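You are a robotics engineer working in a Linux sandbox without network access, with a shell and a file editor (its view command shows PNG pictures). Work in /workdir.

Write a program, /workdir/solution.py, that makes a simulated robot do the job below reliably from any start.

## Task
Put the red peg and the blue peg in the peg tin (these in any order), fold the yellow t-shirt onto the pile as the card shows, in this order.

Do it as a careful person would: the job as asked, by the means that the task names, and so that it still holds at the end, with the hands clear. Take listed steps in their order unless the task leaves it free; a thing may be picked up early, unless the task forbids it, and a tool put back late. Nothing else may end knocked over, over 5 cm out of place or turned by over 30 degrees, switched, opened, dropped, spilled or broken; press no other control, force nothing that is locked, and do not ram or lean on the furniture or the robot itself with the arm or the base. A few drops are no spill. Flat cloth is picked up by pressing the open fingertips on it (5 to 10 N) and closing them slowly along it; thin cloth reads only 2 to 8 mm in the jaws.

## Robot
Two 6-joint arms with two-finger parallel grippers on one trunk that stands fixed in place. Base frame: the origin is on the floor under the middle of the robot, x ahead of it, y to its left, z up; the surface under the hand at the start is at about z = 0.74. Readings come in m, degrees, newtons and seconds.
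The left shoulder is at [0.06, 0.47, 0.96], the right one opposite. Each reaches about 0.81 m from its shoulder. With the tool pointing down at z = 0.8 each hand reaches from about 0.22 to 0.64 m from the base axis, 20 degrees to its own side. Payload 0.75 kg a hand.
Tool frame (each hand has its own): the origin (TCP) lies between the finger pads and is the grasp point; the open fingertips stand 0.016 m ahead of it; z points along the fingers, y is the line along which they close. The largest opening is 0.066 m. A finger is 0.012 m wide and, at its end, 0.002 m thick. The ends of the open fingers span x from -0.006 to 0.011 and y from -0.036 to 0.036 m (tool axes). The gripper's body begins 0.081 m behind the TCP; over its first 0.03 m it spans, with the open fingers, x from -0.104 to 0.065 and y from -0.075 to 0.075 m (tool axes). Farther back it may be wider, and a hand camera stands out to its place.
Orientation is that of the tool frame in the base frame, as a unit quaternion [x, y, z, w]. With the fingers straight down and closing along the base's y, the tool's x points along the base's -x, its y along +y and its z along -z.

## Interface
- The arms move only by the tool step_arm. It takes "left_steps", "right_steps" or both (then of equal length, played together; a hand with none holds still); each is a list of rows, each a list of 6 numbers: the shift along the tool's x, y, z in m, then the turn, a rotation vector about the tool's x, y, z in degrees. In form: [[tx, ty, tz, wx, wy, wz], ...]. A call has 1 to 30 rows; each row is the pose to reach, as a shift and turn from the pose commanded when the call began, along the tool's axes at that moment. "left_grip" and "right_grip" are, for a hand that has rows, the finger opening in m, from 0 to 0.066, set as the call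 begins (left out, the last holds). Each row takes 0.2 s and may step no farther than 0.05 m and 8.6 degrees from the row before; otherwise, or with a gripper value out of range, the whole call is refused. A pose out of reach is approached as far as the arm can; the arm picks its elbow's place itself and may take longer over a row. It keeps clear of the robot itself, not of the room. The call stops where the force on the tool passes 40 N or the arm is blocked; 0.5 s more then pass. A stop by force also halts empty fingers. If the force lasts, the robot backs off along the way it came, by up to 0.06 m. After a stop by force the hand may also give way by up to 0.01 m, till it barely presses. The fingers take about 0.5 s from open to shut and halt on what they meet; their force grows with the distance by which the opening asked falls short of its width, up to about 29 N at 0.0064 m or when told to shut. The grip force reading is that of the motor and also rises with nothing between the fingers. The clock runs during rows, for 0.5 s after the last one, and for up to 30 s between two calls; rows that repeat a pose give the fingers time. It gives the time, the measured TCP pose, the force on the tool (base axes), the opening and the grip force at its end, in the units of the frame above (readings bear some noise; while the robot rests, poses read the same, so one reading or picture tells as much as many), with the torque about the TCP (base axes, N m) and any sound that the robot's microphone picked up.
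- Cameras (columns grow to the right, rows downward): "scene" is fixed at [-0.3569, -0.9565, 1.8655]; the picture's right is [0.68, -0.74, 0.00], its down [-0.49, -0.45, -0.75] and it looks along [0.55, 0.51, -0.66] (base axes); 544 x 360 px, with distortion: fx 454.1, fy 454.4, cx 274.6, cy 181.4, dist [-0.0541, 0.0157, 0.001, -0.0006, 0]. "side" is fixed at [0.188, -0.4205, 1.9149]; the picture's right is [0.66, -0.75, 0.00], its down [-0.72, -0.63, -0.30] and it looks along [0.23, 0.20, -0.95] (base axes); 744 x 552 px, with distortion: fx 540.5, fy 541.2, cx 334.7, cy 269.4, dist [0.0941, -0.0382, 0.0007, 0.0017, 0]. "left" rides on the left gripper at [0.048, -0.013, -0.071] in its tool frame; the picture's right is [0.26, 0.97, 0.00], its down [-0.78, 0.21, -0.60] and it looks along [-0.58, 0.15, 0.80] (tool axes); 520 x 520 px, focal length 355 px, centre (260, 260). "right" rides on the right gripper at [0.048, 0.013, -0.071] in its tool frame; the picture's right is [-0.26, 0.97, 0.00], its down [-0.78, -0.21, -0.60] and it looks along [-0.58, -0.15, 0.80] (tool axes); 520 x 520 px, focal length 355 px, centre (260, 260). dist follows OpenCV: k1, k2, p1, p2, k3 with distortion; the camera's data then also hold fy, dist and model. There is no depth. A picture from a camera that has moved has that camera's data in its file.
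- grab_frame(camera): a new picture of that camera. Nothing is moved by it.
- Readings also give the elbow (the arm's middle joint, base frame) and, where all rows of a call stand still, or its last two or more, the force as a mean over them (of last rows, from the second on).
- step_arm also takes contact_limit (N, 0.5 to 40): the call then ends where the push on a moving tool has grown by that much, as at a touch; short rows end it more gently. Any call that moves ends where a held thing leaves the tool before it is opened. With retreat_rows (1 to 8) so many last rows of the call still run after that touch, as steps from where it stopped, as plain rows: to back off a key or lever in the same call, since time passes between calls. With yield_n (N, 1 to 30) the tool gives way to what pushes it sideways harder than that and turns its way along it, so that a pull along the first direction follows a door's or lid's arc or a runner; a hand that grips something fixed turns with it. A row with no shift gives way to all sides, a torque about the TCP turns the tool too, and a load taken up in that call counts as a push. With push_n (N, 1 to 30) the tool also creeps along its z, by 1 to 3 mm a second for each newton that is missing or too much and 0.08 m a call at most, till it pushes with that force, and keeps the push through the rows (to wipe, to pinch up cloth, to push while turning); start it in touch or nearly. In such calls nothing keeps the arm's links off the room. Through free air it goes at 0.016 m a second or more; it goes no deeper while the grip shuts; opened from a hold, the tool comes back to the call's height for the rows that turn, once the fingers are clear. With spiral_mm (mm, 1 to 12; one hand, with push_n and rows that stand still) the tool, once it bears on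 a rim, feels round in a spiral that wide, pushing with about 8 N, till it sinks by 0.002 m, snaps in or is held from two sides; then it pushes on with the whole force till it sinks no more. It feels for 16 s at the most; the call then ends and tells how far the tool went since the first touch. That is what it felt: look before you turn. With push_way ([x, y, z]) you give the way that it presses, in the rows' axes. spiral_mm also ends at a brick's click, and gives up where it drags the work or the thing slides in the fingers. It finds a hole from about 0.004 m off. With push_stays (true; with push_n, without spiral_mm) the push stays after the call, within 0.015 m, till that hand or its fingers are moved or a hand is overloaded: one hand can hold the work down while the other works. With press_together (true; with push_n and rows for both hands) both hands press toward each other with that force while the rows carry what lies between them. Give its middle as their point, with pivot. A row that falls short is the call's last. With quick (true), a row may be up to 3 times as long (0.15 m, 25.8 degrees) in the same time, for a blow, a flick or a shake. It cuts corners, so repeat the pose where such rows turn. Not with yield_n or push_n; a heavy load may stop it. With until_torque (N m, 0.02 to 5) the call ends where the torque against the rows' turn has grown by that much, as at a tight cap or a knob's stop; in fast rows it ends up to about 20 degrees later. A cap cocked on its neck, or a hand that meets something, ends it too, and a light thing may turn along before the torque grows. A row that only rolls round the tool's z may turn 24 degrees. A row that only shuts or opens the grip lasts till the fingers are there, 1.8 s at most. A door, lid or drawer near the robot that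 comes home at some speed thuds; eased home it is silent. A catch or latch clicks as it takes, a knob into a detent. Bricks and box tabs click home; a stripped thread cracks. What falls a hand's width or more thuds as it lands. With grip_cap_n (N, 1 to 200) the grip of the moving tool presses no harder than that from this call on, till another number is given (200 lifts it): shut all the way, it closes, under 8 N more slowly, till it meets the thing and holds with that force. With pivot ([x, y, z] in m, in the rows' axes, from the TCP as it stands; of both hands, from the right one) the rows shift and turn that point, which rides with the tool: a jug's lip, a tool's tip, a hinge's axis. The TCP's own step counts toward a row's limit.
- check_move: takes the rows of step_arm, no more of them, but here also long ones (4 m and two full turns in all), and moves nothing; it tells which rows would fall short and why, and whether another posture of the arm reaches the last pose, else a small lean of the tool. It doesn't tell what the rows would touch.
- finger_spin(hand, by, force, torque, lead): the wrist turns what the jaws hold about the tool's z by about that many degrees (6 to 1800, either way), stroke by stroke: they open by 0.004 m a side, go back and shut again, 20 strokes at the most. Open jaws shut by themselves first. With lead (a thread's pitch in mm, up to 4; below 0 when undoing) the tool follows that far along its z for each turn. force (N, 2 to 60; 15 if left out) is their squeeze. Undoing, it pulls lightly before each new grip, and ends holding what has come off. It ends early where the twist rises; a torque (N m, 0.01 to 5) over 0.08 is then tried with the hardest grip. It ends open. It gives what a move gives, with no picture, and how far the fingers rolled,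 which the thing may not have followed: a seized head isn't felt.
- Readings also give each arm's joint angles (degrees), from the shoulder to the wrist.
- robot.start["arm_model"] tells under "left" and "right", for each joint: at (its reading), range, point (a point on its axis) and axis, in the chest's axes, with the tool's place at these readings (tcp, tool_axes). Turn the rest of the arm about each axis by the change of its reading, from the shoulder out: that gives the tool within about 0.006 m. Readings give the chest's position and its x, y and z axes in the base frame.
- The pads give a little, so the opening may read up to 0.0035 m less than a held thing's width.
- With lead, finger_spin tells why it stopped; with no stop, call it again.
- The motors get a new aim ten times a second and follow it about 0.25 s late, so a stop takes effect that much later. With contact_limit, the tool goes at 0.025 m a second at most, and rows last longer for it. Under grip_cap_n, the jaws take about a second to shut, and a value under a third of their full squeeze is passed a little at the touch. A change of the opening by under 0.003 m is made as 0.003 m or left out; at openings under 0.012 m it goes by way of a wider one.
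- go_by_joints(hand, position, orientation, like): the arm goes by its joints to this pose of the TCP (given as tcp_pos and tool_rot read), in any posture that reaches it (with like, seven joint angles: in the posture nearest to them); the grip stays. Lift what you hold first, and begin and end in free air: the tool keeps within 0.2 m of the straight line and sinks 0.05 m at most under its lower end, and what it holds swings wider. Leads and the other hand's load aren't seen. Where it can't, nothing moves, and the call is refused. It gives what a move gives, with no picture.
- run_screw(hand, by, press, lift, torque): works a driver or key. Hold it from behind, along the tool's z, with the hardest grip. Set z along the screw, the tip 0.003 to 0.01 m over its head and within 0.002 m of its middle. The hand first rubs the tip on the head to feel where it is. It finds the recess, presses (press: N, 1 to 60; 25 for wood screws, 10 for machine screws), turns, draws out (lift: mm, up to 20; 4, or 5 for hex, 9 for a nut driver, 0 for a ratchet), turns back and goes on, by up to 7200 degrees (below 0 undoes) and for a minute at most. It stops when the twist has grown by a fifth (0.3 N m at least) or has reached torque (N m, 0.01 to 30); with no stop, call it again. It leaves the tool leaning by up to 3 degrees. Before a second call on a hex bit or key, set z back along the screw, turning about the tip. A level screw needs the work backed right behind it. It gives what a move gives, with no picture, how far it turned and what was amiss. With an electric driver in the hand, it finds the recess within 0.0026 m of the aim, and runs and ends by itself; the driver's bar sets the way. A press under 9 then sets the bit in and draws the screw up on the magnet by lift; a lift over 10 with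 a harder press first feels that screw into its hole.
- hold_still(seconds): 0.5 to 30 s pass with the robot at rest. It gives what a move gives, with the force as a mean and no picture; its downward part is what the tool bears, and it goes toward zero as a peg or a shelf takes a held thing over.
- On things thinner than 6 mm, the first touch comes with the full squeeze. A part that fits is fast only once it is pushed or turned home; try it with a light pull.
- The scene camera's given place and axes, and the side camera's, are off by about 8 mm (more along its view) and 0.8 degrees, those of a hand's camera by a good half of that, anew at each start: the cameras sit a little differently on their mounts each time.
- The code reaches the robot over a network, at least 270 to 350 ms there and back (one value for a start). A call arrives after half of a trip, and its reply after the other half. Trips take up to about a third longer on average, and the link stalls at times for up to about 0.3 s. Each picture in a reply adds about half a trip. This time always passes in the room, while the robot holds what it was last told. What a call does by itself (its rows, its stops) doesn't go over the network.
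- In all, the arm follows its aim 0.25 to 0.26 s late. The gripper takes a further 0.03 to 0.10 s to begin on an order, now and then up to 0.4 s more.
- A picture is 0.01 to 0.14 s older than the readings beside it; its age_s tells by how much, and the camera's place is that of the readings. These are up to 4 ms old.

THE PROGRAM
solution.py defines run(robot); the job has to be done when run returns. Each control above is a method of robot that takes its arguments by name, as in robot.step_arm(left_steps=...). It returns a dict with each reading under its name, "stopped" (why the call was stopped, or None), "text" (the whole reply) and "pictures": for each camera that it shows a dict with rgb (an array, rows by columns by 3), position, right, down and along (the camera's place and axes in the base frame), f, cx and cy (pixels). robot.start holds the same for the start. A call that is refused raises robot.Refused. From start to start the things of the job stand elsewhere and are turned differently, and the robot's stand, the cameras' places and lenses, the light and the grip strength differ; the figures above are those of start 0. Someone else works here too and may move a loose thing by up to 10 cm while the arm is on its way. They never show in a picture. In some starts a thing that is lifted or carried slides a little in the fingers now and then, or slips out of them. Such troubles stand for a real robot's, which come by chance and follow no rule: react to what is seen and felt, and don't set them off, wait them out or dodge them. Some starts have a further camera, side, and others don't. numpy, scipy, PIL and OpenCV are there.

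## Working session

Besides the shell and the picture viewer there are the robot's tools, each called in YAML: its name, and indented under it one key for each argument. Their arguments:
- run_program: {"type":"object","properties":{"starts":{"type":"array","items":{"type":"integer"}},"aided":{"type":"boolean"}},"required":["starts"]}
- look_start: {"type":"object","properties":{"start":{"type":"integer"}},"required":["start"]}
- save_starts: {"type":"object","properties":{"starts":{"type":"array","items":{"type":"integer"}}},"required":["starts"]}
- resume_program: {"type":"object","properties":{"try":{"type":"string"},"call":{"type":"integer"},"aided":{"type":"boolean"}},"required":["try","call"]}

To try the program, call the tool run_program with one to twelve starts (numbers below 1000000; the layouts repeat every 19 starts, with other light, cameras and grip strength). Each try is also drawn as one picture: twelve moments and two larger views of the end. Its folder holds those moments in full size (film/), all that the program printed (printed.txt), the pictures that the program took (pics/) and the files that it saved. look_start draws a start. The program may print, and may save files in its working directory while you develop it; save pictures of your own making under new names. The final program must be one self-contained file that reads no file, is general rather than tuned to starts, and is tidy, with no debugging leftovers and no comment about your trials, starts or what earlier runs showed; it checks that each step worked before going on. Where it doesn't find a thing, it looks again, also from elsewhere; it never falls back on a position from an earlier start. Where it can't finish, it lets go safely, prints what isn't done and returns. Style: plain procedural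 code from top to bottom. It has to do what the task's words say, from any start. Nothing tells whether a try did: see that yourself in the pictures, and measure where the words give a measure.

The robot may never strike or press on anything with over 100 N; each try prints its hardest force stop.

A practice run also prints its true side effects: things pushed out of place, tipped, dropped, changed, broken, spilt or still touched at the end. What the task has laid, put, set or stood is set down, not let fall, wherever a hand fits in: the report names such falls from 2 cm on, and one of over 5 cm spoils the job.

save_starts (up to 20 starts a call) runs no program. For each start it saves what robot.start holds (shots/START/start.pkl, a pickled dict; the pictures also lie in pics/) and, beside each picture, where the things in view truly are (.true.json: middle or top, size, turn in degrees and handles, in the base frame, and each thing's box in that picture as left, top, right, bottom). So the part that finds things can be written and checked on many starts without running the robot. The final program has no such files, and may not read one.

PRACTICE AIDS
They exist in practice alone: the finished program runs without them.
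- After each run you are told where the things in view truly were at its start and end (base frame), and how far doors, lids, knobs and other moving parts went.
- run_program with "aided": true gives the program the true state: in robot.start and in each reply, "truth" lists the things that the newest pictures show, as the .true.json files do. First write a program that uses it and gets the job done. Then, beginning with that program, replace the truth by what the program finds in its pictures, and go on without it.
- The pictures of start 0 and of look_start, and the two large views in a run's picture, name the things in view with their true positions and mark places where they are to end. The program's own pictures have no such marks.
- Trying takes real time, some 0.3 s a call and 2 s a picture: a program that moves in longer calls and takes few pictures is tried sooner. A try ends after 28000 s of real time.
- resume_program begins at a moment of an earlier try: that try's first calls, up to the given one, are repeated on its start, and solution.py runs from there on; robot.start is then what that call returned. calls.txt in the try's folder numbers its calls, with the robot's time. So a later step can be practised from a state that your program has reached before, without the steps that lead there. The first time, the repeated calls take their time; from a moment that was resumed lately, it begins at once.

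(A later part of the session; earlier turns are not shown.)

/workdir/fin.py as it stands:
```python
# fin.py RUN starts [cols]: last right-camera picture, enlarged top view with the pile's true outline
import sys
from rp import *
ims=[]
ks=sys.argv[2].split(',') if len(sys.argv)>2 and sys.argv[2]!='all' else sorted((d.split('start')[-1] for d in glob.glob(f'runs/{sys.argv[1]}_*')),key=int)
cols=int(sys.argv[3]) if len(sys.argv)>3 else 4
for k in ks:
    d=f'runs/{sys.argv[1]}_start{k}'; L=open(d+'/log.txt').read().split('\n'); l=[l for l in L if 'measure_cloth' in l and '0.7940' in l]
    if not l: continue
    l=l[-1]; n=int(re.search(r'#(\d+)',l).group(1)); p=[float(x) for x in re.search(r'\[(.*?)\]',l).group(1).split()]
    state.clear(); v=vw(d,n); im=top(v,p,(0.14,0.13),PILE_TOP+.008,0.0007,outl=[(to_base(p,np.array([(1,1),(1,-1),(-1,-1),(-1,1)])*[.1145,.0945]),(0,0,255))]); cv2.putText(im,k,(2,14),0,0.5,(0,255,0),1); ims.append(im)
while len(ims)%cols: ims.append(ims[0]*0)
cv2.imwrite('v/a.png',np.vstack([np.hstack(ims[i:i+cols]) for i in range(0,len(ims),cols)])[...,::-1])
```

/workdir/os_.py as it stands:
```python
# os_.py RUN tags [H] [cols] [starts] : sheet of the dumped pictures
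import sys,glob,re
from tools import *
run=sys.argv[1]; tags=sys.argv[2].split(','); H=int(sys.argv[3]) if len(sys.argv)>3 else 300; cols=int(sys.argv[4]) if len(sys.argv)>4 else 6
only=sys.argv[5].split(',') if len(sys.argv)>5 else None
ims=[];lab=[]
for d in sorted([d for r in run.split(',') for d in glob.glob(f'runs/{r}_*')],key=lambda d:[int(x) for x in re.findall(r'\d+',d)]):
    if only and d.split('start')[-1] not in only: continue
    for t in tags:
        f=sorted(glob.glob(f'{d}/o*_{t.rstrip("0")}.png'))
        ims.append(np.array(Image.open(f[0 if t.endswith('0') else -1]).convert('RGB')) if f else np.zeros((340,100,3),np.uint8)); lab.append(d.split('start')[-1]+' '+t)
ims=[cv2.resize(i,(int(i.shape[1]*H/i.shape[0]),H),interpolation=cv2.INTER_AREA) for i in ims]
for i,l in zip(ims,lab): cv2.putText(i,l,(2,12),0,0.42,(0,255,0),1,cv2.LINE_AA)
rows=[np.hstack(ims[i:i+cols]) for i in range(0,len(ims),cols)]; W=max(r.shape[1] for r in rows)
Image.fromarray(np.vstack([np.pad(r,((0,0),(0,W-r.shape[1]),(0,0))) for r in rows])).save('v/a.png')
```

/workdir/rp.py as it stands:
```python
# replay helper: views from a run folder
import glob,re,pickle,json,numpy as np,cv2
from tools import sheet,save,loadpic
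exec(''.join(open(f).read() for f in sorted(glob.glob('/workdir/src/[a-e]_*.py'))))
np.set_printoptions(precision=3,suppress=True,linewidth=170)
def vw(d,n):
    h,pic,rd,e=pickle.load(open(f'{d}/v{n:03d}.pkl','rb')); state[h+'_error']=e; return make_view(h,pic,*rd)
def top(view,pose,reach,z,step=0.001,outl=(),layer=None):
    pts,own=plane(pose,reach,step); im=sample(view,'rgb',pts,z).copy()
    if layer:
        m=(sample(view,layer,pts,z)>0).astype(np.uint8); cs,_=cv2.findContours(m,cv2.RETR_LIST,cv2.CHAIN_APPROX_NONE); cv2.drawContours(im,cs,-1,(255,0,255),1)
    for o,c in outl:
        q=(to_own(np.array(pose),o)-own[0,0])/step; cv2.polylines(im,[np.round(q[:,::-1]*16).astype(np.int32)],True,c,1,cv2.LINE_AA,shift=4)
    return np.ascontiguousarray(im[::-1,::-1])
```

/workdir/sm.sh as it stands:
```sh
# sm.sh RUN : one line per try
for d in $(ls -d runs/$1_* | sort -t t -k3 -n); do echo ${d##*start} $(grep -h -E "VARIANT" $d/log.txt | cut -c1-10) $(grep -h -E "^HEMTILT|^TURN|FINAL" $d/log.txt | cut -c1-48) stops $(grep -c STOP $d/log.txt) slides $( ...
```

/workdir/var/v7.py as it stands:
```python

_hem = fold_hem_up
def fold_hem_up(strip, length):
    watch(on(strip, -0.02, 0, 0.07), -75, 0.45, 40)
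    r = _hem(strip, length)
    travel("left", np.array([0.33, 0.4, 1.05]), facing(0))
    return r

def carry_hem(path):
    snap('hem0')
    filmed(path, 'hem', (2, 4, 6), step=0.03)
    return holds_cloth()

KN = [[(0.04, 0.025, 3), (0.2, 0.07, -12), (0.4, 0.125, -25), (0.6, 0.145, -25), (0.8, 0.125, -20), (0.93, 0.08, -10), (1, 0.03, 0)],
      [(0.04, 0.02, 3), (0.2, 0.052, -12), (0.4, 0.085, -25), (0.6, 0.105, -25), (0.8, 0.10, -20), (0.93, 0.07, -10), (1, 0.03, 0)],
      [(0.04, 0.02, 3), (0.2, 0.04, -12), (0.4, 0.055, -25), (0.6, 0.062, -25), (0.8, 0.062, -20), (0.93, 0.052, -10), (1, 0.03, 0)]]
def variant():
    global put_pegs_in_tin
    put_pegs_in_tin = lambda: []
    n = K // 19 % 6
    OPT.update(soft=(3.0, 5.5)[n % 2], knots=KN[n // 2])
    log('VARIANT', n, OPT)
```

run_program:
  starts: [1028,915,935,1051,957,959,977,986,998,1006,1018,1008]

```text
start 1028: the program ran to its end; ended at 202 s after 113 calls; force stops 0; side effects: none; picture: runs/021_start1028/film.png
truly, at the start (base frame, m): red peg middle [0.291, 0.068, 0.748], turned -33.0 degrees; wash tin top [0.445, 0.12, 0.744], turned -90.0 degrees; blue peg middle [0.454, 0.281, 0.748], turned 5.0 degrees; yellow t-shirt middle [0.481, -0.23, 0.742], its own corners (two of the hem, then the upper outer ends) [[0.259, -0.408, 0.742], [0.241, -0.076, 0.742], [0.583, 0.028, 0.743], [0.609, -0.476, 0.743]], the middle of its top edge [0.684, -0.219, 0.742], 100% lying open; peg tin middle [0.445, 0.12, 0.757], turned -90.0 degrees
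truly, at the end (base frame, m): red peg middle [0.291, 0.068, 0.748], turned -33.0 degrees; wash tin top [0.445, 0.12, 0.744], turned -90.0 degrees; blue peg middle [0.454, 0.281, 0.748], turned 5.0 degrees; yellow t-shirt middle [0.362, -0.648, 0.795], its own corners (two of the hem, then the upper outer ends) [[0.451, -0.565, 0.788], [0.44, -0.664, 0.789], [0.425, -0.605, 0.788], [0.423, -0.678, 0.795]], the middle of its top edge [0.478, -0.651, 0.783], 28% lying open; folded blue t-shirt middle [0.379, -0.637, 0.771], turned -93.0 degrees; folded green t-shirt middle [0.389, -0.637, 0.75], turned -96.0 degrees; peg tin middle [0.445, 0.12, 0.757], turned -90.0 degrees

start 915: the program ran to its end; ended at 180 s after 111 calls; force stops 0; side effects: none; picture: runs/021_start915/film.png
truly, at the start (base frame, m): red peg middle [0.315, -0.003, 0.748], turned -79.0 degrees; wash tin top [0.495, 0.07, 0.744], turned -90.0 degrees; blue peg middle [0.382, 0.029, 0.748], turned -129.0 degrees; yellow t-shirt middle [0.531, -0.28, 0.742], its own corners (two of the hem, then the upper outer ends) [[0.309, -0.458, 0.742], [0.291, -0.126, 0.742], [0.633, -0.022, 0.743], [0.659, -0.526, 0.743]], the middle of its top edge [0.734, -0.269, 0.742], 100% lying open; peg tin middle [0.495, 0.07, 0.757], turned -90.0 degrees
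truly, at the end (base frame, m): red peg middle [0.315, -0.003, 0.748], turned -79.0 degrees; wash tin top [0.495, 0.07, 0.744], turned -90.0 degrees; blue peg middle [0.382, 0.029, 0.748], turned -129.0 degrees; yellow t-shirt middle [0.496, -0.664, 0.794], its own corners (two of the hem, then the upper outer ends) [[0.573, -0.672, 0.789], [0.584, -0.665, 0.79], [0.524, -0.61, 0.789], [0.544, -0.62, 0.798]], the middle of its top edge [0.594, -0.59, 0.783], 32% lying open; folded blue t-shirt middle [0.517, -0.669, 0.771], turned -63.0 degrees; folded green t-shirt middle [0.524, -0.664, 0.75], turned -66.0 degrees; folding card middle [0.864, -0.546, 0.873], turned -93.0 degrees

start 935: the program ran to its end; ended at 200 s after 123 calls; force stops 0; side effects: none; picture: runs/021_start935/film.png
truly, at the start (base frame, m): red peg middle [0.369, 0.033, 0.748], turned -163.0 degrees; wash tin top [0.418, 0.176, 0.744], turned -157.0 degrees; blue peg middle [0.268, 0.247, 0.748], turned 170.0 degrees; yellow t-shirt middle [0.481, -0.23, 0.742], its own corners (two of the hem, then the upper outer ends) [[0.259, -0.408, 0.742], [0.241, -0.076, 0.742], [0.583, 0.028, 0.743], [0.609, -0.476, 0.743]], the middle of its top edge [0.684, -0.219, 0.742], 100% lying open; peg tin middle [0.418, 0.176, 0.757], turned -157.0 degrees
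truly, at the end (base frame, m): red peg middle [0.369, 0.033, 0.748], turned -163.0 degrees; wash tin top [0.418, 0.176, 0.744], turned -157.0 degrees; blue peg middle [0.268, 0.247, 0.748], turned 170.0 degrees; yellow t-shirt middle [0.448, -0.579, 0.788], its own corners (two of the hem, then the upper outer ends) [[0.502, -0.501, 0.751], [0.512, -0.497, 0.766], [0.494, -0.582, 0.783], [0.484, -0.668, 0.787]], the middle of its top edge [0.558, -0.646, 0.783], 29% lying open; folded blue t-shirt middle [0.449, -0.642, 0.771], turned -98.0 degrees; folded green t-shirt middle [0.458, -0.645, 0.75], turned -101.0 degrees; peg tin middle [0.418, 0.176, 0.757], turned -157.0 degrees

start 1051: the program ran to its end; ended at 205 s after 119 calls; force stops 0; side effects: none; picture: runs/021_start1051/film.png
truly, at the start (base frame, m): red peg middle [0.369, 0.117, 0.748], turned -80.0 degrees; wash tin top [0.455, 0.08, 0.744], turned 83.0 degrees; blue peg middle [0.317, 0.175, 0.748], turned -79.0 degrees; yellow t-shirt middle [0.531, -0.28, 0.742], its own corners (two of the hem, then the upper outer ends) [[0.309, -0.458, 0.742], [0.291, -0.126, 0.742], [0.633, -0.022, 0.743], [0.659, -0.526, 0.743]], the middle of its top edge [0.734, -0.269, 0.742], 100% lying open; peg tin middle [0.455, 0.08, 0.757], turned 83.0 degrees
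truly, at the end (base frame, m): red peg middle [0.369, 0.117, 0.748], turned -80.0 degrees; wash tin top [0.455, 0.08, 0.744], turned 83.0 degrees; blue peg middle [0.317, 0.175, 0.748], turned -79.0 degrees; yellow t-shirt middle [0.522, -0.714, 0.798], its own corners (two of the hem, then the upper outer ends) [[0.595, -0.709, 0.787], [0.599, -0.687, 0.796], [0.561, -0.664, 0.788], [0.584, -0.749, 0.804]], the middle of its top edge [0.637, -0.677, 0.783], 25% lying open; folded blue t-shirt middle [0.545, -0.689, 0.771], turned -85.0 degrees; folded green t-shirt middle [0.557, -0.682, 0.75], turned -88.0 degrees

start 957: the program ran to its end; ended at 192 s after 116 calls; force stops 0; side effects: none; picture: runs/021_start957/film.png
truly, at the start (base frame, m): red peg middle [0.352, 0.227, 0.748], turned -32.0 degrees; wash tin top [0.445, 0.12, 0.744], turned -90.0 degrees; blue peg middle [0.298, 0.072, 0.748], turned -154.0 degrees; yellow t-shirt middle [0.481, -0.23, 0.742], its own corners (two of the hem, then the upper outer ends) [[0.259, -0.408, 0.742], [0.241, -0.076, 0.742], [0.583, 0.028, 0.743], [0.609, -0.476, 0.743]], the middle of its top edge [0.684, -0.219, 0.742], 100% lying open; peg tin middle [0.445, 0.12, 0.757], turned -90.0 degrees
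truly, at the end (base frame, m): red peg middle [0.352, 0.227, 0.748], turned -32.0 degrees; wash tin top [0.445, 0.12, 0.744], turned -90.0 degrees; blue peg middle [0.298, 0.072, 0.748], turned -154.0 degrees; yellow t-shirt middle [0.431, -0.642, 0.796], its own corners (two of the hem, then the upper outer ends) [[0.493, -0.586, 0.787], [0.493, -0.617, 0.791], [0.477, -0.588, 0.791], [0.504, -0.684, 0.809]], the middle of its top edge [0.535, -0.617, 0.785], 25% lying open; folded blue t-shirt middle [0.446, -0.647, 0.771], turned -76.0 degrees; folded green t-shirt middle [0.456, -0.634, 0.75], turned -78.0 degrees; peg tin middle [0.445, 0.12, 0.757], turned -90.0 degrees

start 959: the program ran to its end; ended at 191 s after 111 calls; force stops 0; side effects: none; picture: runs/021_start959/film.png
truly, at the start (base frame, m): red peg middle [0.388, 0.013, 0.748], turned 99.0 degrees; wash tin top [0.495, 0.02, 0.744], turned -90.0 degrees; blue peg middle [0.402, 0.18, 0.748], turned -90.0 degrees; yellow t-shirt middle [0.531, -0.329, 0.742], its own corners (two of the hem, then the upper outer ends) [[0.309, -0.508, 0.742], [0.291, -0.175, 0.742], [0.633, -0.071, 0.743], [0.659, -0.575, 0.743]], the middle of its top edge [0.734, -0.319, 0.742], 100% lying open; peg tin middle [0.495, 0.02, 0.757], turned -90.0 degrees
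truly, at the end (base frame, m): red peg middle [0.388, 0.013, 0.748], turned 99.0 degrees; wash tin top [0.495, 0.02, 0.744], turned -90.0 degrees; blue peg middle [0.402, 0.18, 0.748], turned -90.0 degrees; yellow t-shirt middle [0.516, -0.754, 0.795], its own corners (two of the hem, then the upper outer ends) [[0.603, -0.663, 0.792], [0.584, -0.781, 0.788], [0.577, -0.708, 0.788], [0.571, -0.796, 0.797]], the middle of its top edge [0.634, -0.761, 0.783], 29% lying open; folded blue t-shirt middle [0.524, -0.752, 0.771], turned -87.0 degrees; folded green t-shirt middle [0.535, -0.746, 0.75], turned -90.0 degrees

start 977: the program ran to its end; ended at 197 s after 114 calls; force stops 0; side effects: none; picture: runs/021_start977/film.png
truly, at the start (base frame, m): red peg middle [0.464, 0.157, 0.748], turned 82.0 degrees; wash tin top [0.352, 0.241, 0.744], turned -9.0 degrees; blue peg middle [0.302, 0.011, 0.748], turned -4.0 degrees; yellow t-shirt middle [0.481, -0.23, 0.742], its own corners (two of the hem, then the upper outer ends) [[0.259, -0.408, 0.742], [0.241, -0.076, 0.742], [0.583, 0.028, 0.743], [0.609, -0.476, 0.743]], the middle of its top edge [0.684, -0.219, 0.742], 100% lying open; peg tin middle [0.352, 0.241, 0.757], turned -9.0 degrees
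truly, at the end (base frame, m): red peg middle [0.464, 0.157, 0.748], turned 82.0 degrees; wash tin top [0.352, 0.241, 0.744], turned -9.0 degrees; blue peg middle [0.302, 0.011, 0.748], turned -4.0 degrees; yellow t-shirt middle [0.375, -0.596, 0.797], its own corners (two of the hem, then the upper outer ends) [[0.425, -0.632, 0.785], [0.427, -0.635, 0.789], [0.449, -0.587, 0.793], [0.411, -0.659, 0.799]], the middle of its top edge [0.493, -0.638, 0.783], 28% lying open; folded blue t-shirt middle [0.397, -0.605, 0.771], turned -116.0 degrees; folded green t-shirt middle [0.406, -0.601, 0.75], turned -119.0 degrees; peg tin middle [0.352, 0.241, 0.757], turned -9.0 degrees

start 986: the program ran to its end; ended at 192 s after 119 calls; force stops 0; side effects: none; picture: runs/021_start986/film.png
truly, at the start (base frame, m): red peg middle [0.328, 0.06, 0.748], turned -82.0 degrees; wash tin top [0.495, 0.12, 0.744], turned -90.0 degrees; blue peg middle [0.392, 0.129, 0.748], turned 123.0 degrees; yellow t-shirt middle [0.531, -0.23, 0.742], its own corners (two of the hem, then the upper outer ends) [[0.309, -0.408, 0.742], [0.291, -0.076, 0.742], [0.633, 0.028, 0.743], [0.659, -0.476, 0.743]], the middle of its top edge [0.734, -0.219, 0.742], 100% lying open; peg tin middle [0.495, 0.12, 0.757], turned -90.0 degrees
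truly, at the end (base frame, m): red peg middle [0.328, 0.06, 0.748], turned -82.0 degrees; wash tin top [0.495, 0.12, 0.744], turned -90.0 degrees; blue peg middle [0.392, 0.129, 0.748], turned 123.0 degrees; yellow t-shirt middle [0.453, -0.617, 0.795], its own corners (two of the hem, then the upper outer ends) [[0.515, -0.528, 0.786], [0.515, -0.621, 0.783], [0.498, -0.551, 0.792], [0.525, -0.66, 0.804]], the middle of its top edge [0.574, -0.601, 0.783], 28% lying open; folded blue t-shirt middle [0.455, -0.606, 0.771], turned -76.0 degrees; folded green t-shirt middle [0.465, -0.594, 0.75], turned -78.0 degrees; peg tin middle [0.495, 0.12, 0.757], turned -90.0 degrees

start 998: the program ran to its end; ended at 208 s after 116 calls; force stops 0; side effects: none; picture: runs/021_start998/film.png
truly, at the start (base frame, m): red peg middle [0.363, 0.332, 0.748], turned -107.0 degrees; wash tin top [0.445, 0.17, 0.744], turned -90.0 degrees; blue peg middle [0.348, 0.129, 0.748], turned -96.0 degrees; yellow t-shirt middle [0.481, -0.18, 0.742], its own corners (two of the hem, then the upper outer ends) [[0.259, -0.358, 0.742], [0.241, -0.026, 0.742], [0.583, 0.078, 0.743], [0.609, -0.426, 0.743]], the middle of its top edge [0.684, -0.169, 0.742], 100% lying open; peg tin middle [0.445, 0.17, 0.757], turned -90.0 degrees
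truly, at the end (base frame, m): red peg middle [0.363, 0.332, 0.748], turned -107.0 degrees; wash tin top [0.445, 0.17, 0.744], turned -90.0 degrees; blue peg middle [0.348, 0.129, 0.748], turned -96.0 degrees; yellow t-shirt middle [0.472, -0.627, 0.795], its own corners (two of the hem, then the upper outer ends) [[0.526, -0.628, 0.789], [0.538, -0.616, 0.791], [0.533, -0.577, 0.792], [0.543, -0.663, 0.799]], the middle of its top edge [0.592, -0.593, 0.783], 27% lying open; folded blue t-shirt middle [0.481, -0.613, 0.771], turned -77.0 degrees; folded green t-shirt middle [0.491, -0.6, 0.75], turned -79.0 degrees; folding card middle [0.792, -0.504, 0.873], turned -92.0 degrees; peg tin middle [0.445, 0.17, 0.757], turned -90.0 degrees

start 1006: the program ran to its end; ended at 180 s after 107 calls; force stops 0; side effects: none; picture: runs/021_start1006/film.png
truly, at the start (base frame, m): red peg middle [0.461, 0.207, 0.748], turned 179.0 degrees; wash tin top [0.545, 0.07, 0.744], turned -90.0 degrees; blue peg middle [0.437, 0.077, 0.748], turned 42.0 degrees; yellow t-shirt middle [0.581, -0.28, 0.742], its own corners (two of the hem, then the upper outer ends) [[0.359, -0.458, 0.742], [0.341, -0.126, 0.742], [0.683, -0.022, 0.743], [0.709, -0.526, 0.743]], the middle of its top edge [0.784, -0.269, 0.742], 100% lying open; peg tin middle [0.545, 0.07, 0.757], turned -90.0 degrees
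truly, at the end (base frame, m): red peg middle [0.461, 0.207, 0.748], turned 179.0 degrees; wash tin top [0.545, 0.07, 0.744], turned -90.0 degrees; blue peg middle [0.437, 0.077, 0.748], turned 42.0 degrees; yellow t-shirt middle [0.507, -0.681, 0.8], its own corners (two of the hem, then the upper outer ends) [[0.57, -0.681, 0.791], [0.572, -0.663, 0.794], [0.525, -0.615, 0.783], [0.587, -0.678, 0.803]], the middle of its top edge [0.59, -0.612, 0.783], 24% lying open; folded blue t-shirt middle [0.508, -0.669, 0.771], turned -61.0 degrees; folded green t-shirt middle [0.515, -0.665, 0.75], turned -64.0 degrees

start 1018: the program ran to its end; ended at 178 s after 108 calls; force stops 0; side effects: none; picture: runs/021_start1018/film.png
truly, at the start (base frame, m): red peg middle [0.3, 0.028, 0.748], turned 65.0 degrees; wash tin top [0.445, 0.07, 0.744], turned -90.0 degrees; blue peg middle [0.343, 0.161, 0.748], turned 141.0 degrees; yellow t-shirt middle [0.481, -0.28, 0.742], its own corners (two of the hem, then the upper outer ends) [[0.259, -0.458, 0.742], [0.241, -0.126, 0.742], [0.583, -0.022, 0.743], [0.609, -0.526, 0.743]], the middle of its top edge [0.684, -0.269, 0.742], 100% lying open; peg tin middle [0.445, 0.07, 0.757], turned -90.0 degrees; folded blue t-shirt middle [0.414, -0.679, 0.771], turned -98.0 degrees; folded green t-shirt middle [0.424, -0.683, 0.75], turned -101.0 degrees
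truly, at the end (base frame, m): red peg middle [0.3, 0.028, 0.748], turned 65.0 degrees; wash tin top [0.445, 0.07, 0.744], turned -90.0 degrees; blue peg middle [0.343, 0.161, 0.748], turned 141.0 degrees; yellow t-shirt middle [0.4, -0.663, 0.797], its own corners (two of the hem, then the upper outer ends) [[0.419, -0.641, 0.783], [0.422, -0.683, 0.783], [0.455, -0.624, 0.783], [0.483, -0.656, 0.783]], the middle of its top edge [0.516, -0.657, 0.783], 29% lying open; folded blue t-shirt middle [0.414, -0.679, 0.771], turned -98.0 degrees; folded green t-shirt middle [0.424, -0.683, 0.75], turned -101.0 degrees; folding card middle [0.776, -0.61, 0.873], turned -88.0 degrees

start 1008: the program ran to its end; ended at 209 s after 124 calls; force stops 0; side effects: none; picture: runs/021_start1008/film.png
truly, at the start (base frame, m): red peg middle [0.322, 0.294, 0.748], turned -81.0 degrees; wash tin top [0.445, 0.22, 0.744], turned -90.0 degrees; blue peg middle [0.41, 0.106, 0.748], turned 21.0 degrees; yellow t-shirt middle [0.481, -0.129, 0.742], its own corners (two of the hem, then the upper outer ends) [[0.259, -0.308, 0.742], [0.241, 0.025, 0.742], [0.583, 0.129, 0.743], [0.609, -0.376, 0.743]], the middle of its top edge [0.684, -0.119, 0.742], 100% lying open; peg tin middle [0.445, 0.22, 0.757], turned -90.0 degrees
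truly, at the end (base frame, m): red peg middle [0.322, 0.294, 0.748], turned -81.0 degrees; wash tin top [0.445, 0.22, 0.744], turned -90.0 degrees; blue peg middle [0.41, 0.106, 0.748], turned 21.0 degrees; yellow t-shirt middle [0.367, -0.501, 0.795], its own corners (two of the hem, then the upper outer ends) [[0.454, -0.449, 0.787], [0.424, -0.508, 0.789], [0.411, -0.45, 0.791], [0.416, -0.564, 0.8]], the middle of its top edge [0.49, -0.499, 0.783], 27% lying open; folded blue t-shirt middle [0.393, -0.514, 0.771], turned -94.0 degrees; folded green t-shirt middle [0.403, -0.515, 0.75], turned -97.0 degrees; peg tin middle [0.445, 0.22, 0.757], turned -90.0 degrees
```

```bash
cd /workdir; bash sm.sh 021; python3 os_.py 021 strip,packet0,final 270 9
```

```text
915 VARIANT 0 HEMTILT 6.999999999999999 TURN 3 6 FINAL [-5. 7.] -1.5 [219. 206.] 0.892 stops 1 slides 1
935 VARIANT 1 HEMTILT 2.0000000000000004 TURN 0 12 FINAL [20. 40.] 22.0 [177. 263.] 0.725 stops 0 slides 3
957 VARIANT 2 HEMTILT 6.999999999999999 TURN 0 12 FINAL [-6. 9.] -1.5 [213. 177.] 0.81 stops 0 slides 2
959 VARIANT 2 HEMTILT 7.0 TURN 9 0 FINAL [3. 0.] -3.0 [228. 192.] 0.844 stops 1 slides 1
977 VARIANT 3 HEMTILT 7.000000000000001 TURN 0 12 FINAL [-11. -0.] 2.5 [227. 178.] 0.94 stops 1 slides 2
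986 VARIANT 3 HEMTILT 7.0 TURN 0 12 FINAL [10. -5.] -4.5 [233. 185.] 0.81 stops 1 slides 1
998 VARIANT 4 HEMTILT 5.000000000000001 TURN 0 12 FINAL [ 0. -5.] -4.5 [233. 182.] 0.913 stops 1 slides 2
1006 VARIANT 4 HEMTILT 7.0 TURN 6 0 FINAL [-0. -5.] 4.0 [227. 178.] 0.745 stops 0 slides 1
1008 VARIANT 5 HEMTILT 6.999999999999999 TURN 0 12 FINAL [-14. 14.] 3.0 [229. 176.] 0.836 stops 1 slides 4
1018 VARIANT 5 HEMTILT 1.0000000000000002 TURN 0 12 FINAL [-9. 14.] 7.0 [227. 198.] 0.819 stops 0 slides 1
1028 VARIANT 0 HEMTILT 7.0 TURN 0 12 FINAL [ -8. -13.] 2.0 [222. 188.] 0.82 stops 1 slides 1
1051 VARIANT 1 HEMTILT 7.0 TURN 0 0 FINAL [-12. -23.] 10.0 [218. 174.] 0.796 stops 1 slides 1
```

View /workdir/v/a.png

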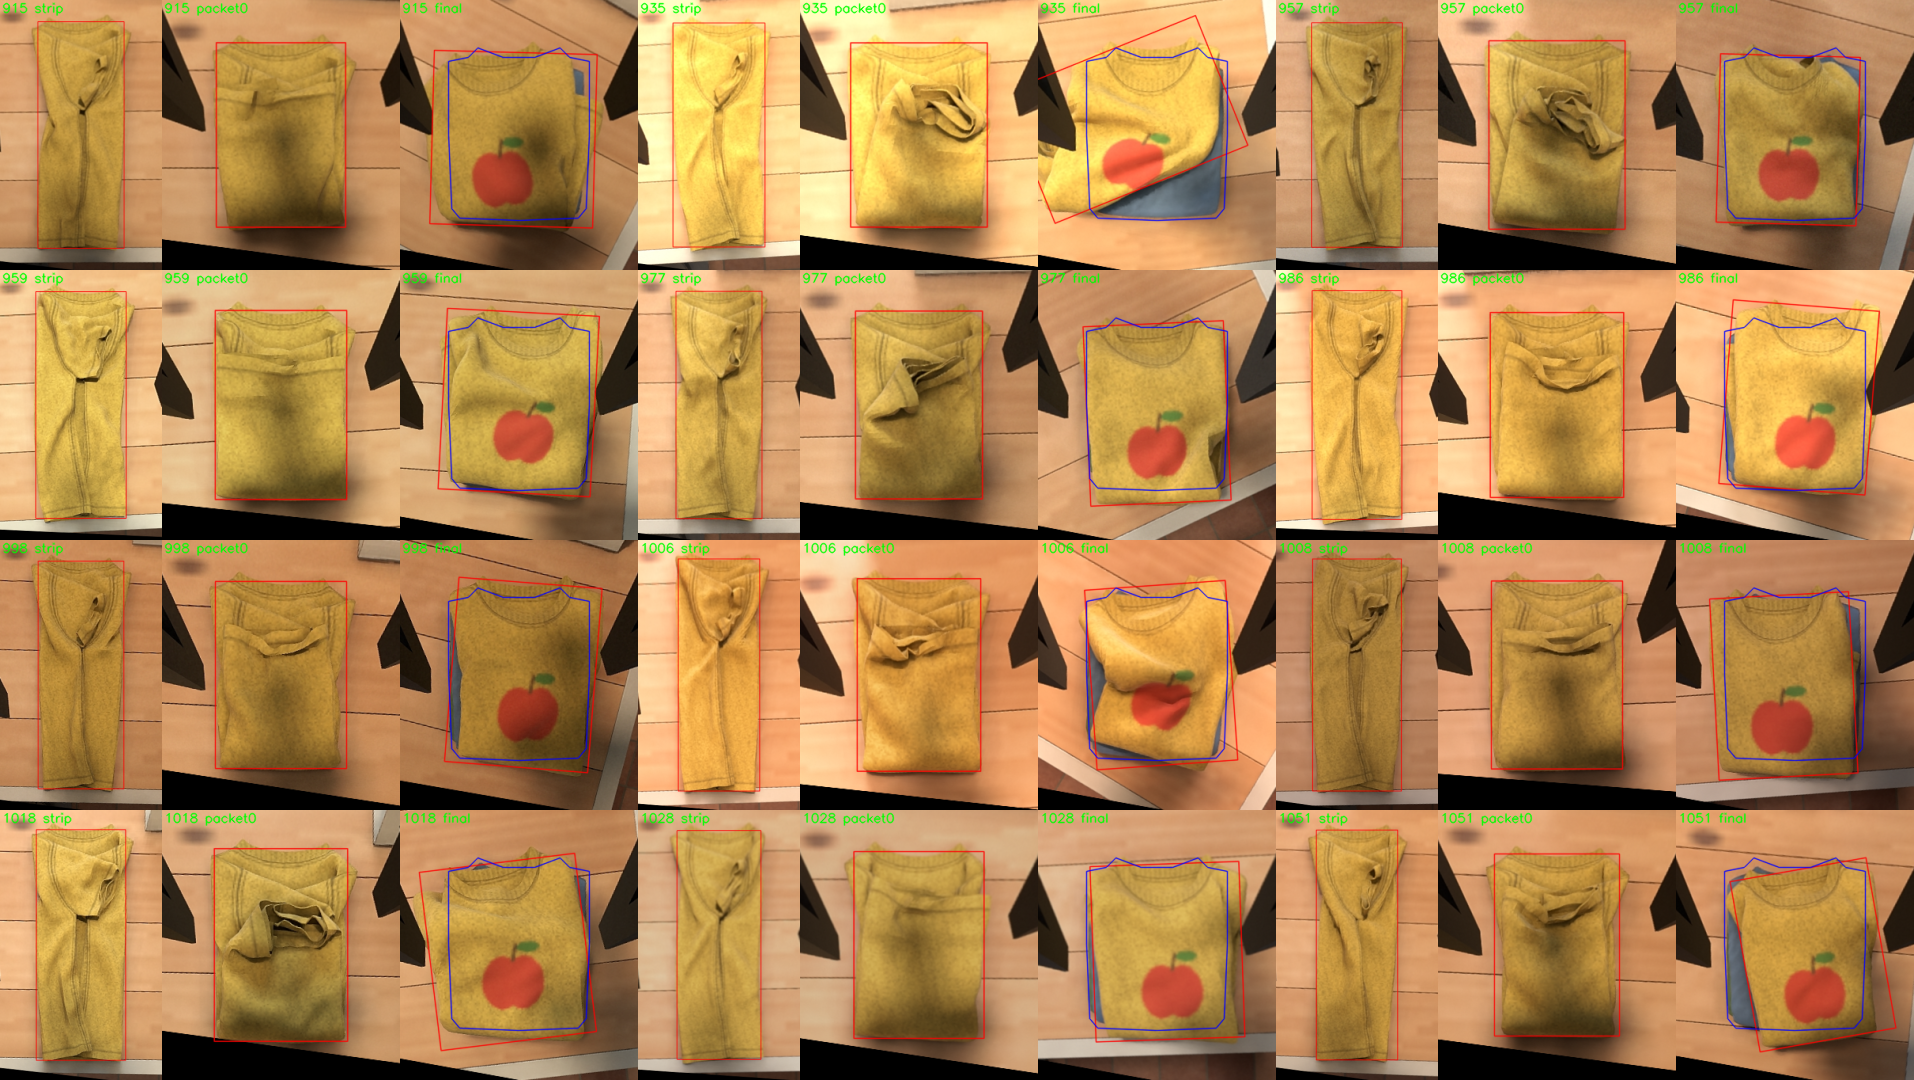

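```bash
cd /workdir
for k in 957 977 935 1018 915 959 986 998 1006 1008 1028 1051; do echo == $k $(grep -B4 "^HEMTILT" runs/021_start$k/log.txt | grep edge_off | sed 's/.*->//') $(grep -A22 "^HEMTILT" runs/021_start$k/log.txt | sed '/PITCH/,$d' | grep " mv " | sed -E 's/.*p=\[ *[^ ]+ +[^ ]+ +0\.([0-9]+) *\].*F=\[[^,]*,[^,]*, ([^]]*)\] gap=0\.0([0-9]*).*/\1:\2/' | tail -n +2 | tr '\n' ' ') $(grep -A25 "^HEMTILT" runs/021_start$k/log.txt | grep -A1 PITCH | grep -o "gap=.*"); done
python3 - <<'E'
import glob,cv2,numpy as np
rows=[]
for k in (957,977,935,1018,959,986,998,1008):
    ims=[]
    for t in ('hem0','hem1','hem2'):
        im=cv2.imread(glob.glob(f'runs/021_start{k}/o*_{t}.png')[0]); ims.append(cv2.resize(im[60:300,40:360],None,fx=1,fy=1))
    cv2.putText(ims[0],str(k),(2,14),0,.5,(0,255,0),1); rows.append(np.hstack(ims))
cv2.imwrite('v/a.png',np.hstack([np.vstack(rows[:4]),np.vstack(rows[4:])]))
E
```

```text
== 957 0.0060 778:3.8 7659:3.8 7644:3.1 763:4.0 7616:3.4 7602:11.5 7592:12.0 7585:7.8 7589:13.3 7595:14.5 7597:20.4 gap=0.0064
== 977 0.0060 7783:3.9 7644:3.5 7618:3.0 7615:12.7 76:23.7 7605:0.4 76:14.0 7606:16.8 7611:17.4 gap=0.0065
== 935 0.0080 7761:3.2 7616:4.1 7594:6.2 7584:7.7 7584:9.1 7584:11.4 7589:13.6 7591:14.4 7591:15.0 gap=0.0068
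== 1018 0.0060 7728:3.4 7607:4.8 7594:8.2 7588:11.6 7589:16.6 7595:16.0 7597:13.6 76:14.4 gap=0.0067
== 915 0.0050 7758:3.4 7641:3.8 7634:4.6 7632:4.3 7623:3.4 7619:12.0 7605:19.2 76:2.1 7592:14.6 76:17.4 7607:13.7 gap=0.0055
== 959 0.0060 7783:3.7 7653:4.1 7639:4.2 7621:3.7 7608:3.9 7607:9.3 7597:16.7 7589:2.8 7584:12.8 759:15.6 7593:16.8 gap=0.0068
== 986 0.0080 7782:3.0 7635:3.1 7605:3.5 7603:15.0 7592:23.7 7587:0.8 7588:7.6 7591:10.5 7594:10.2 gap=0.0075
== 998 0.0070 7762:3.1 7648:3.4 7629:3.9 7621:4.1 7609:4.0 7604:5.1 7599:9.5 7591:9.7 7593:14.2 7599:16.3 7608:3.0 7607:18.2 gap=0.0068
== 1006 0.0080 778:2.6 7661:3.1 7642:4.2 7629:3.8 7622:4.9 76:4.2 7599:8.0 7603:9.4 7607:12.1 7609:12.7 gap=0.0066
== 1008 0.0060 778:3.7 7635:3.1 7608:5.1 7607:12.6 7599:19.2 7602:3.6 7602:14.7 7605:16.6 7611:17.1 gap=0.0066
== 1028 0.0070 7784:3.3 766:4.7 7639:3.4 7632:3.4 7619:4.4 7607:5.2 7606:14.7 7599:19.1 7595:1.4 7594:15.1 76:16.3 7602:17.6 gap=0.007
== 1051 0.0040 7775:3.3 7632:3.7 7614:4.4 7602:12.6 7593:7.3 7589:14.7 7594:17.9 7601:19.7 7602:20.9 gap=0.0076
```

View /workdir/v/a.png

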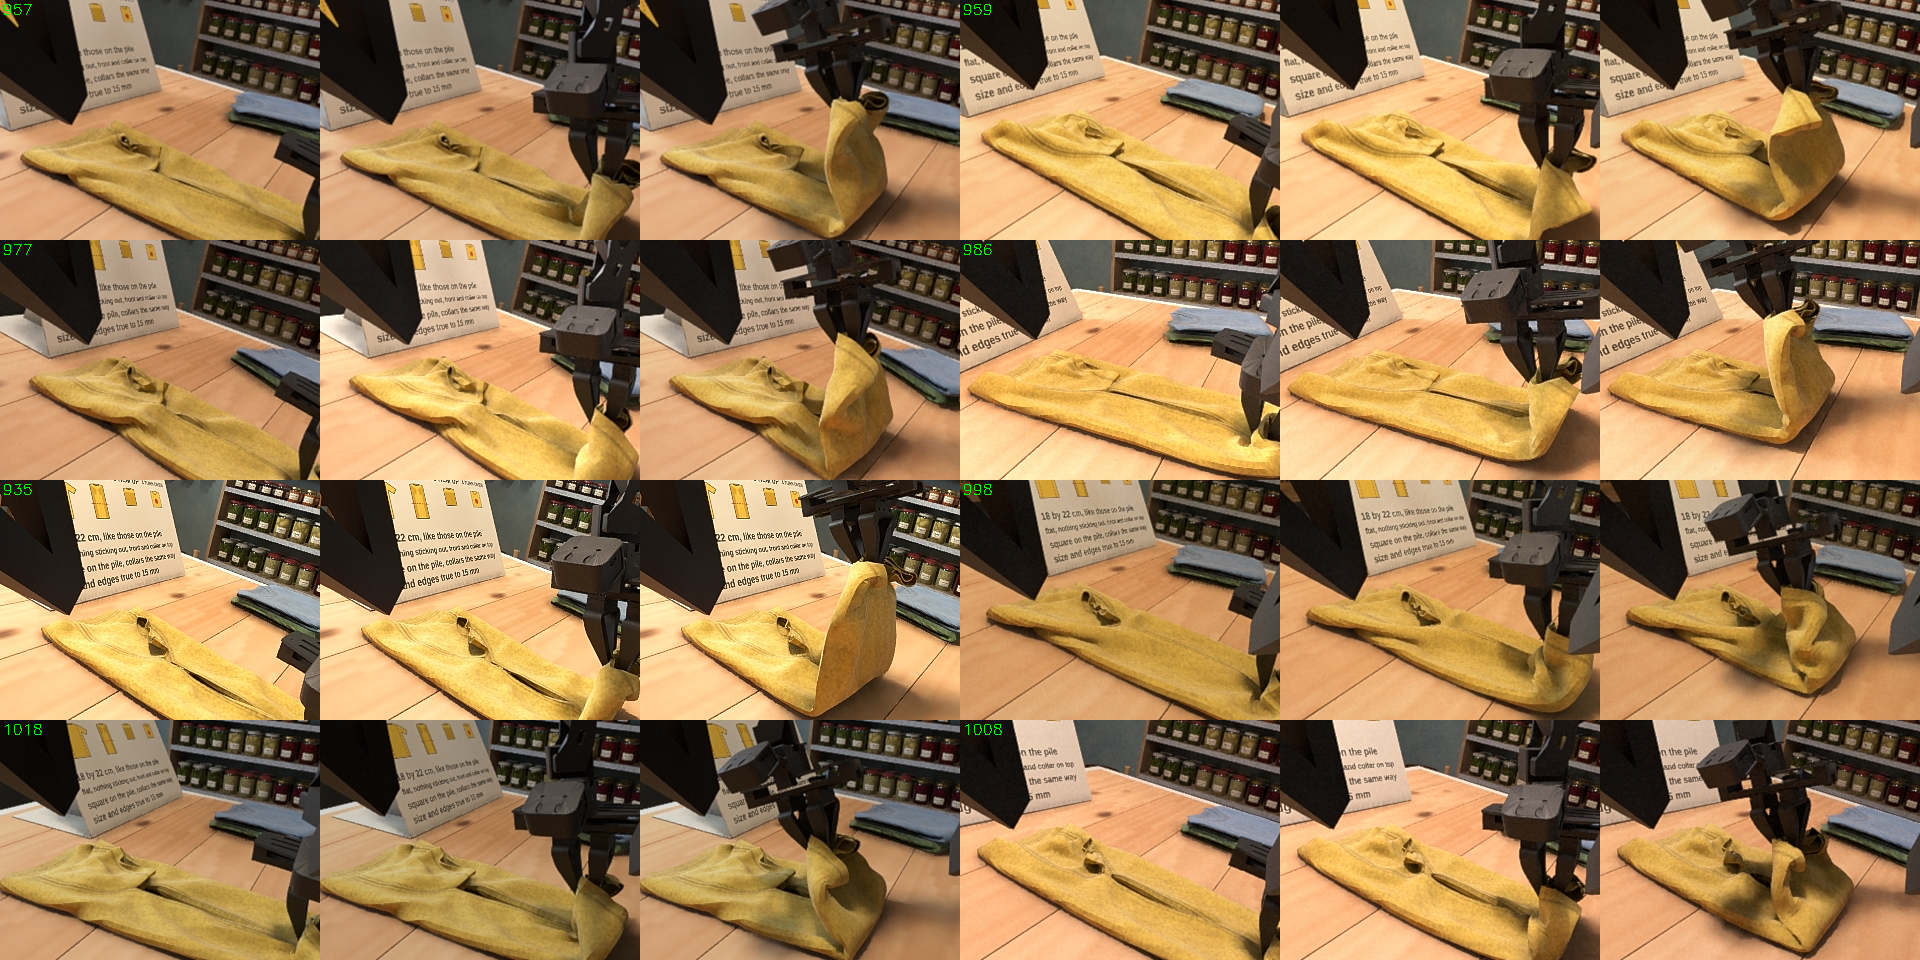

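```bash
cd /workdir; python3 - <<'E'
import glob,cv2,numpy as np
rows=[]
for k in (957,977,935,1018,959,986,998,1008,915,1006,1028,1051):
    ims=[]
    for t in ('hem0','hem1'):
        im=cv2.imread(glob.glob(f'runs/021_start{k}/o*_{t}.png')[0]); ims.append(cv2.resize(im[200:370,260:460],None,fx=1.55,fy=1.55,interpolation=cv2.INTER_CUBIC))
    cv2.putText(ims[0],str(k),(2,14),0,.5,(0,255,0),1); rows.append(np.hstack(ims))
cv2.imwrite('v/a.png',np.hstack([np.vstack(rows[:4]),np.vstack(rows[4:8]),np.vstack(rows[8:])]))
E
```

```text
(no output)
```

View /workdir/v/a.png

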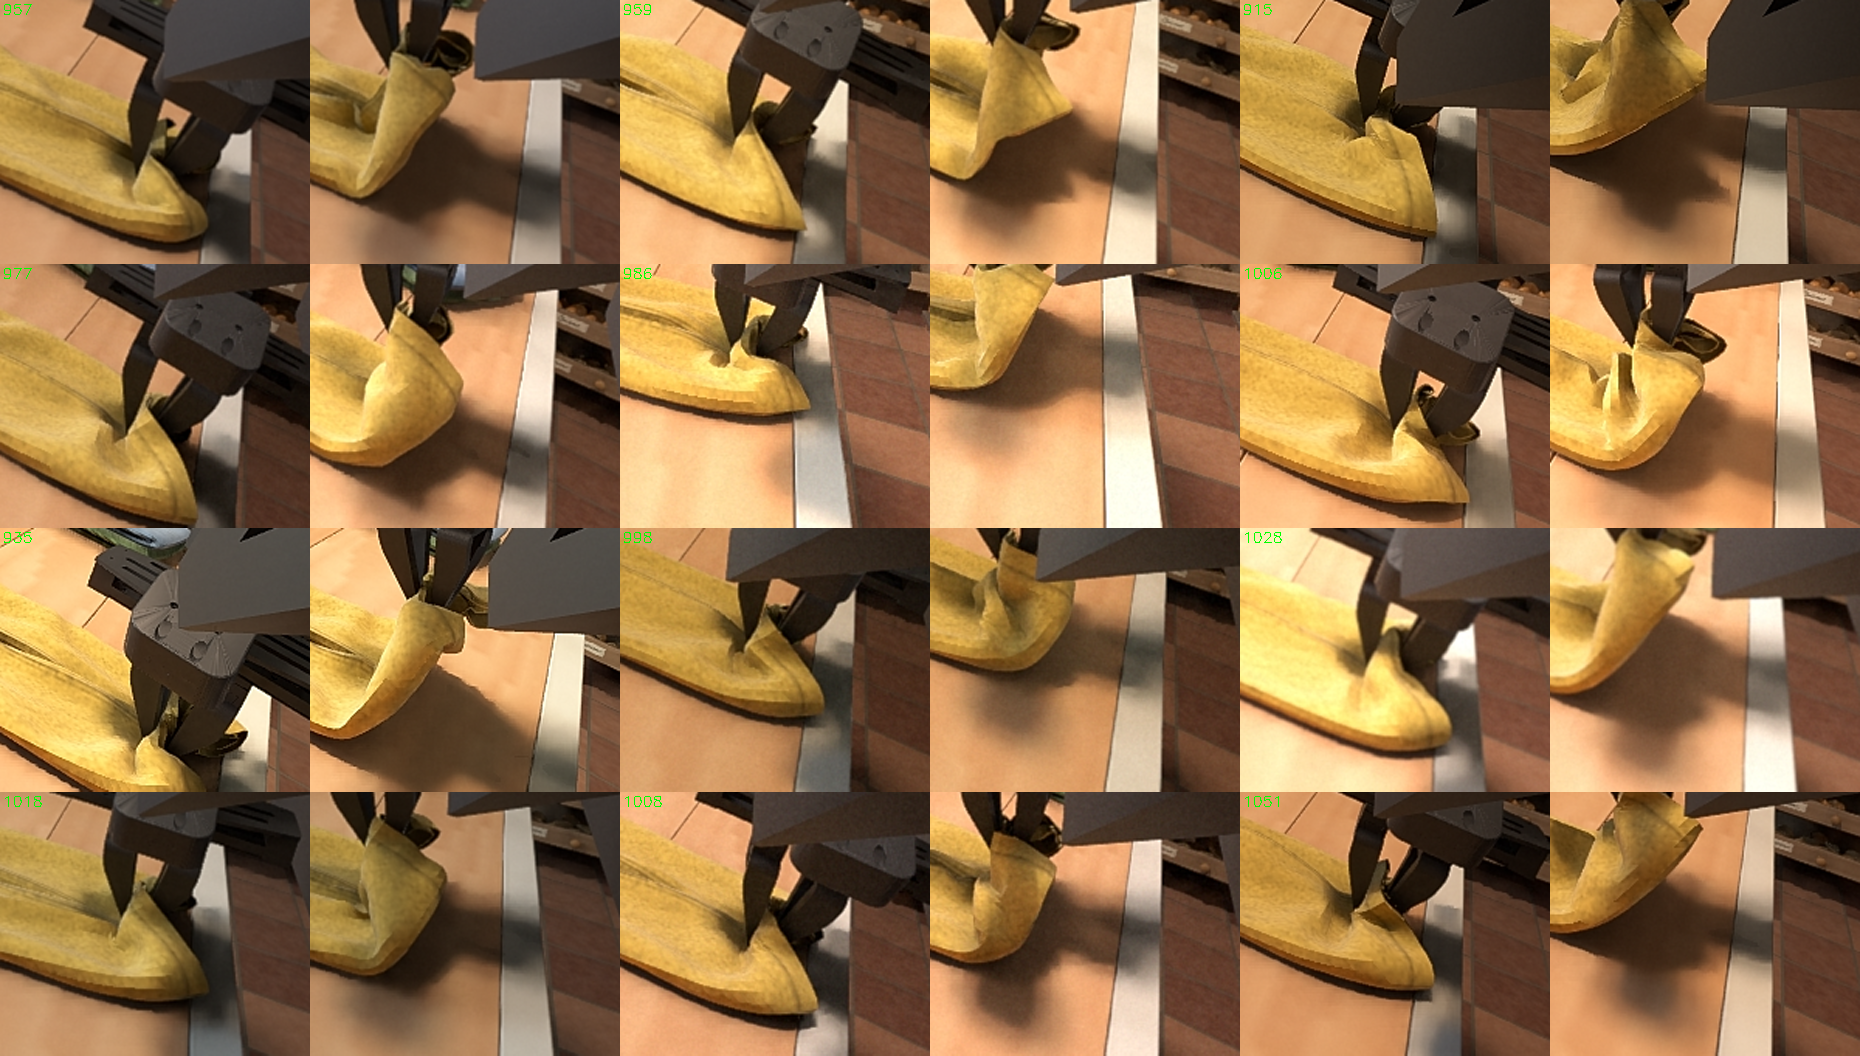

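```bash
cd /workdir; python3 fin.py 021 915,959,986,998,1006,1008,1028,1051 4
```

```text
(no output)
```

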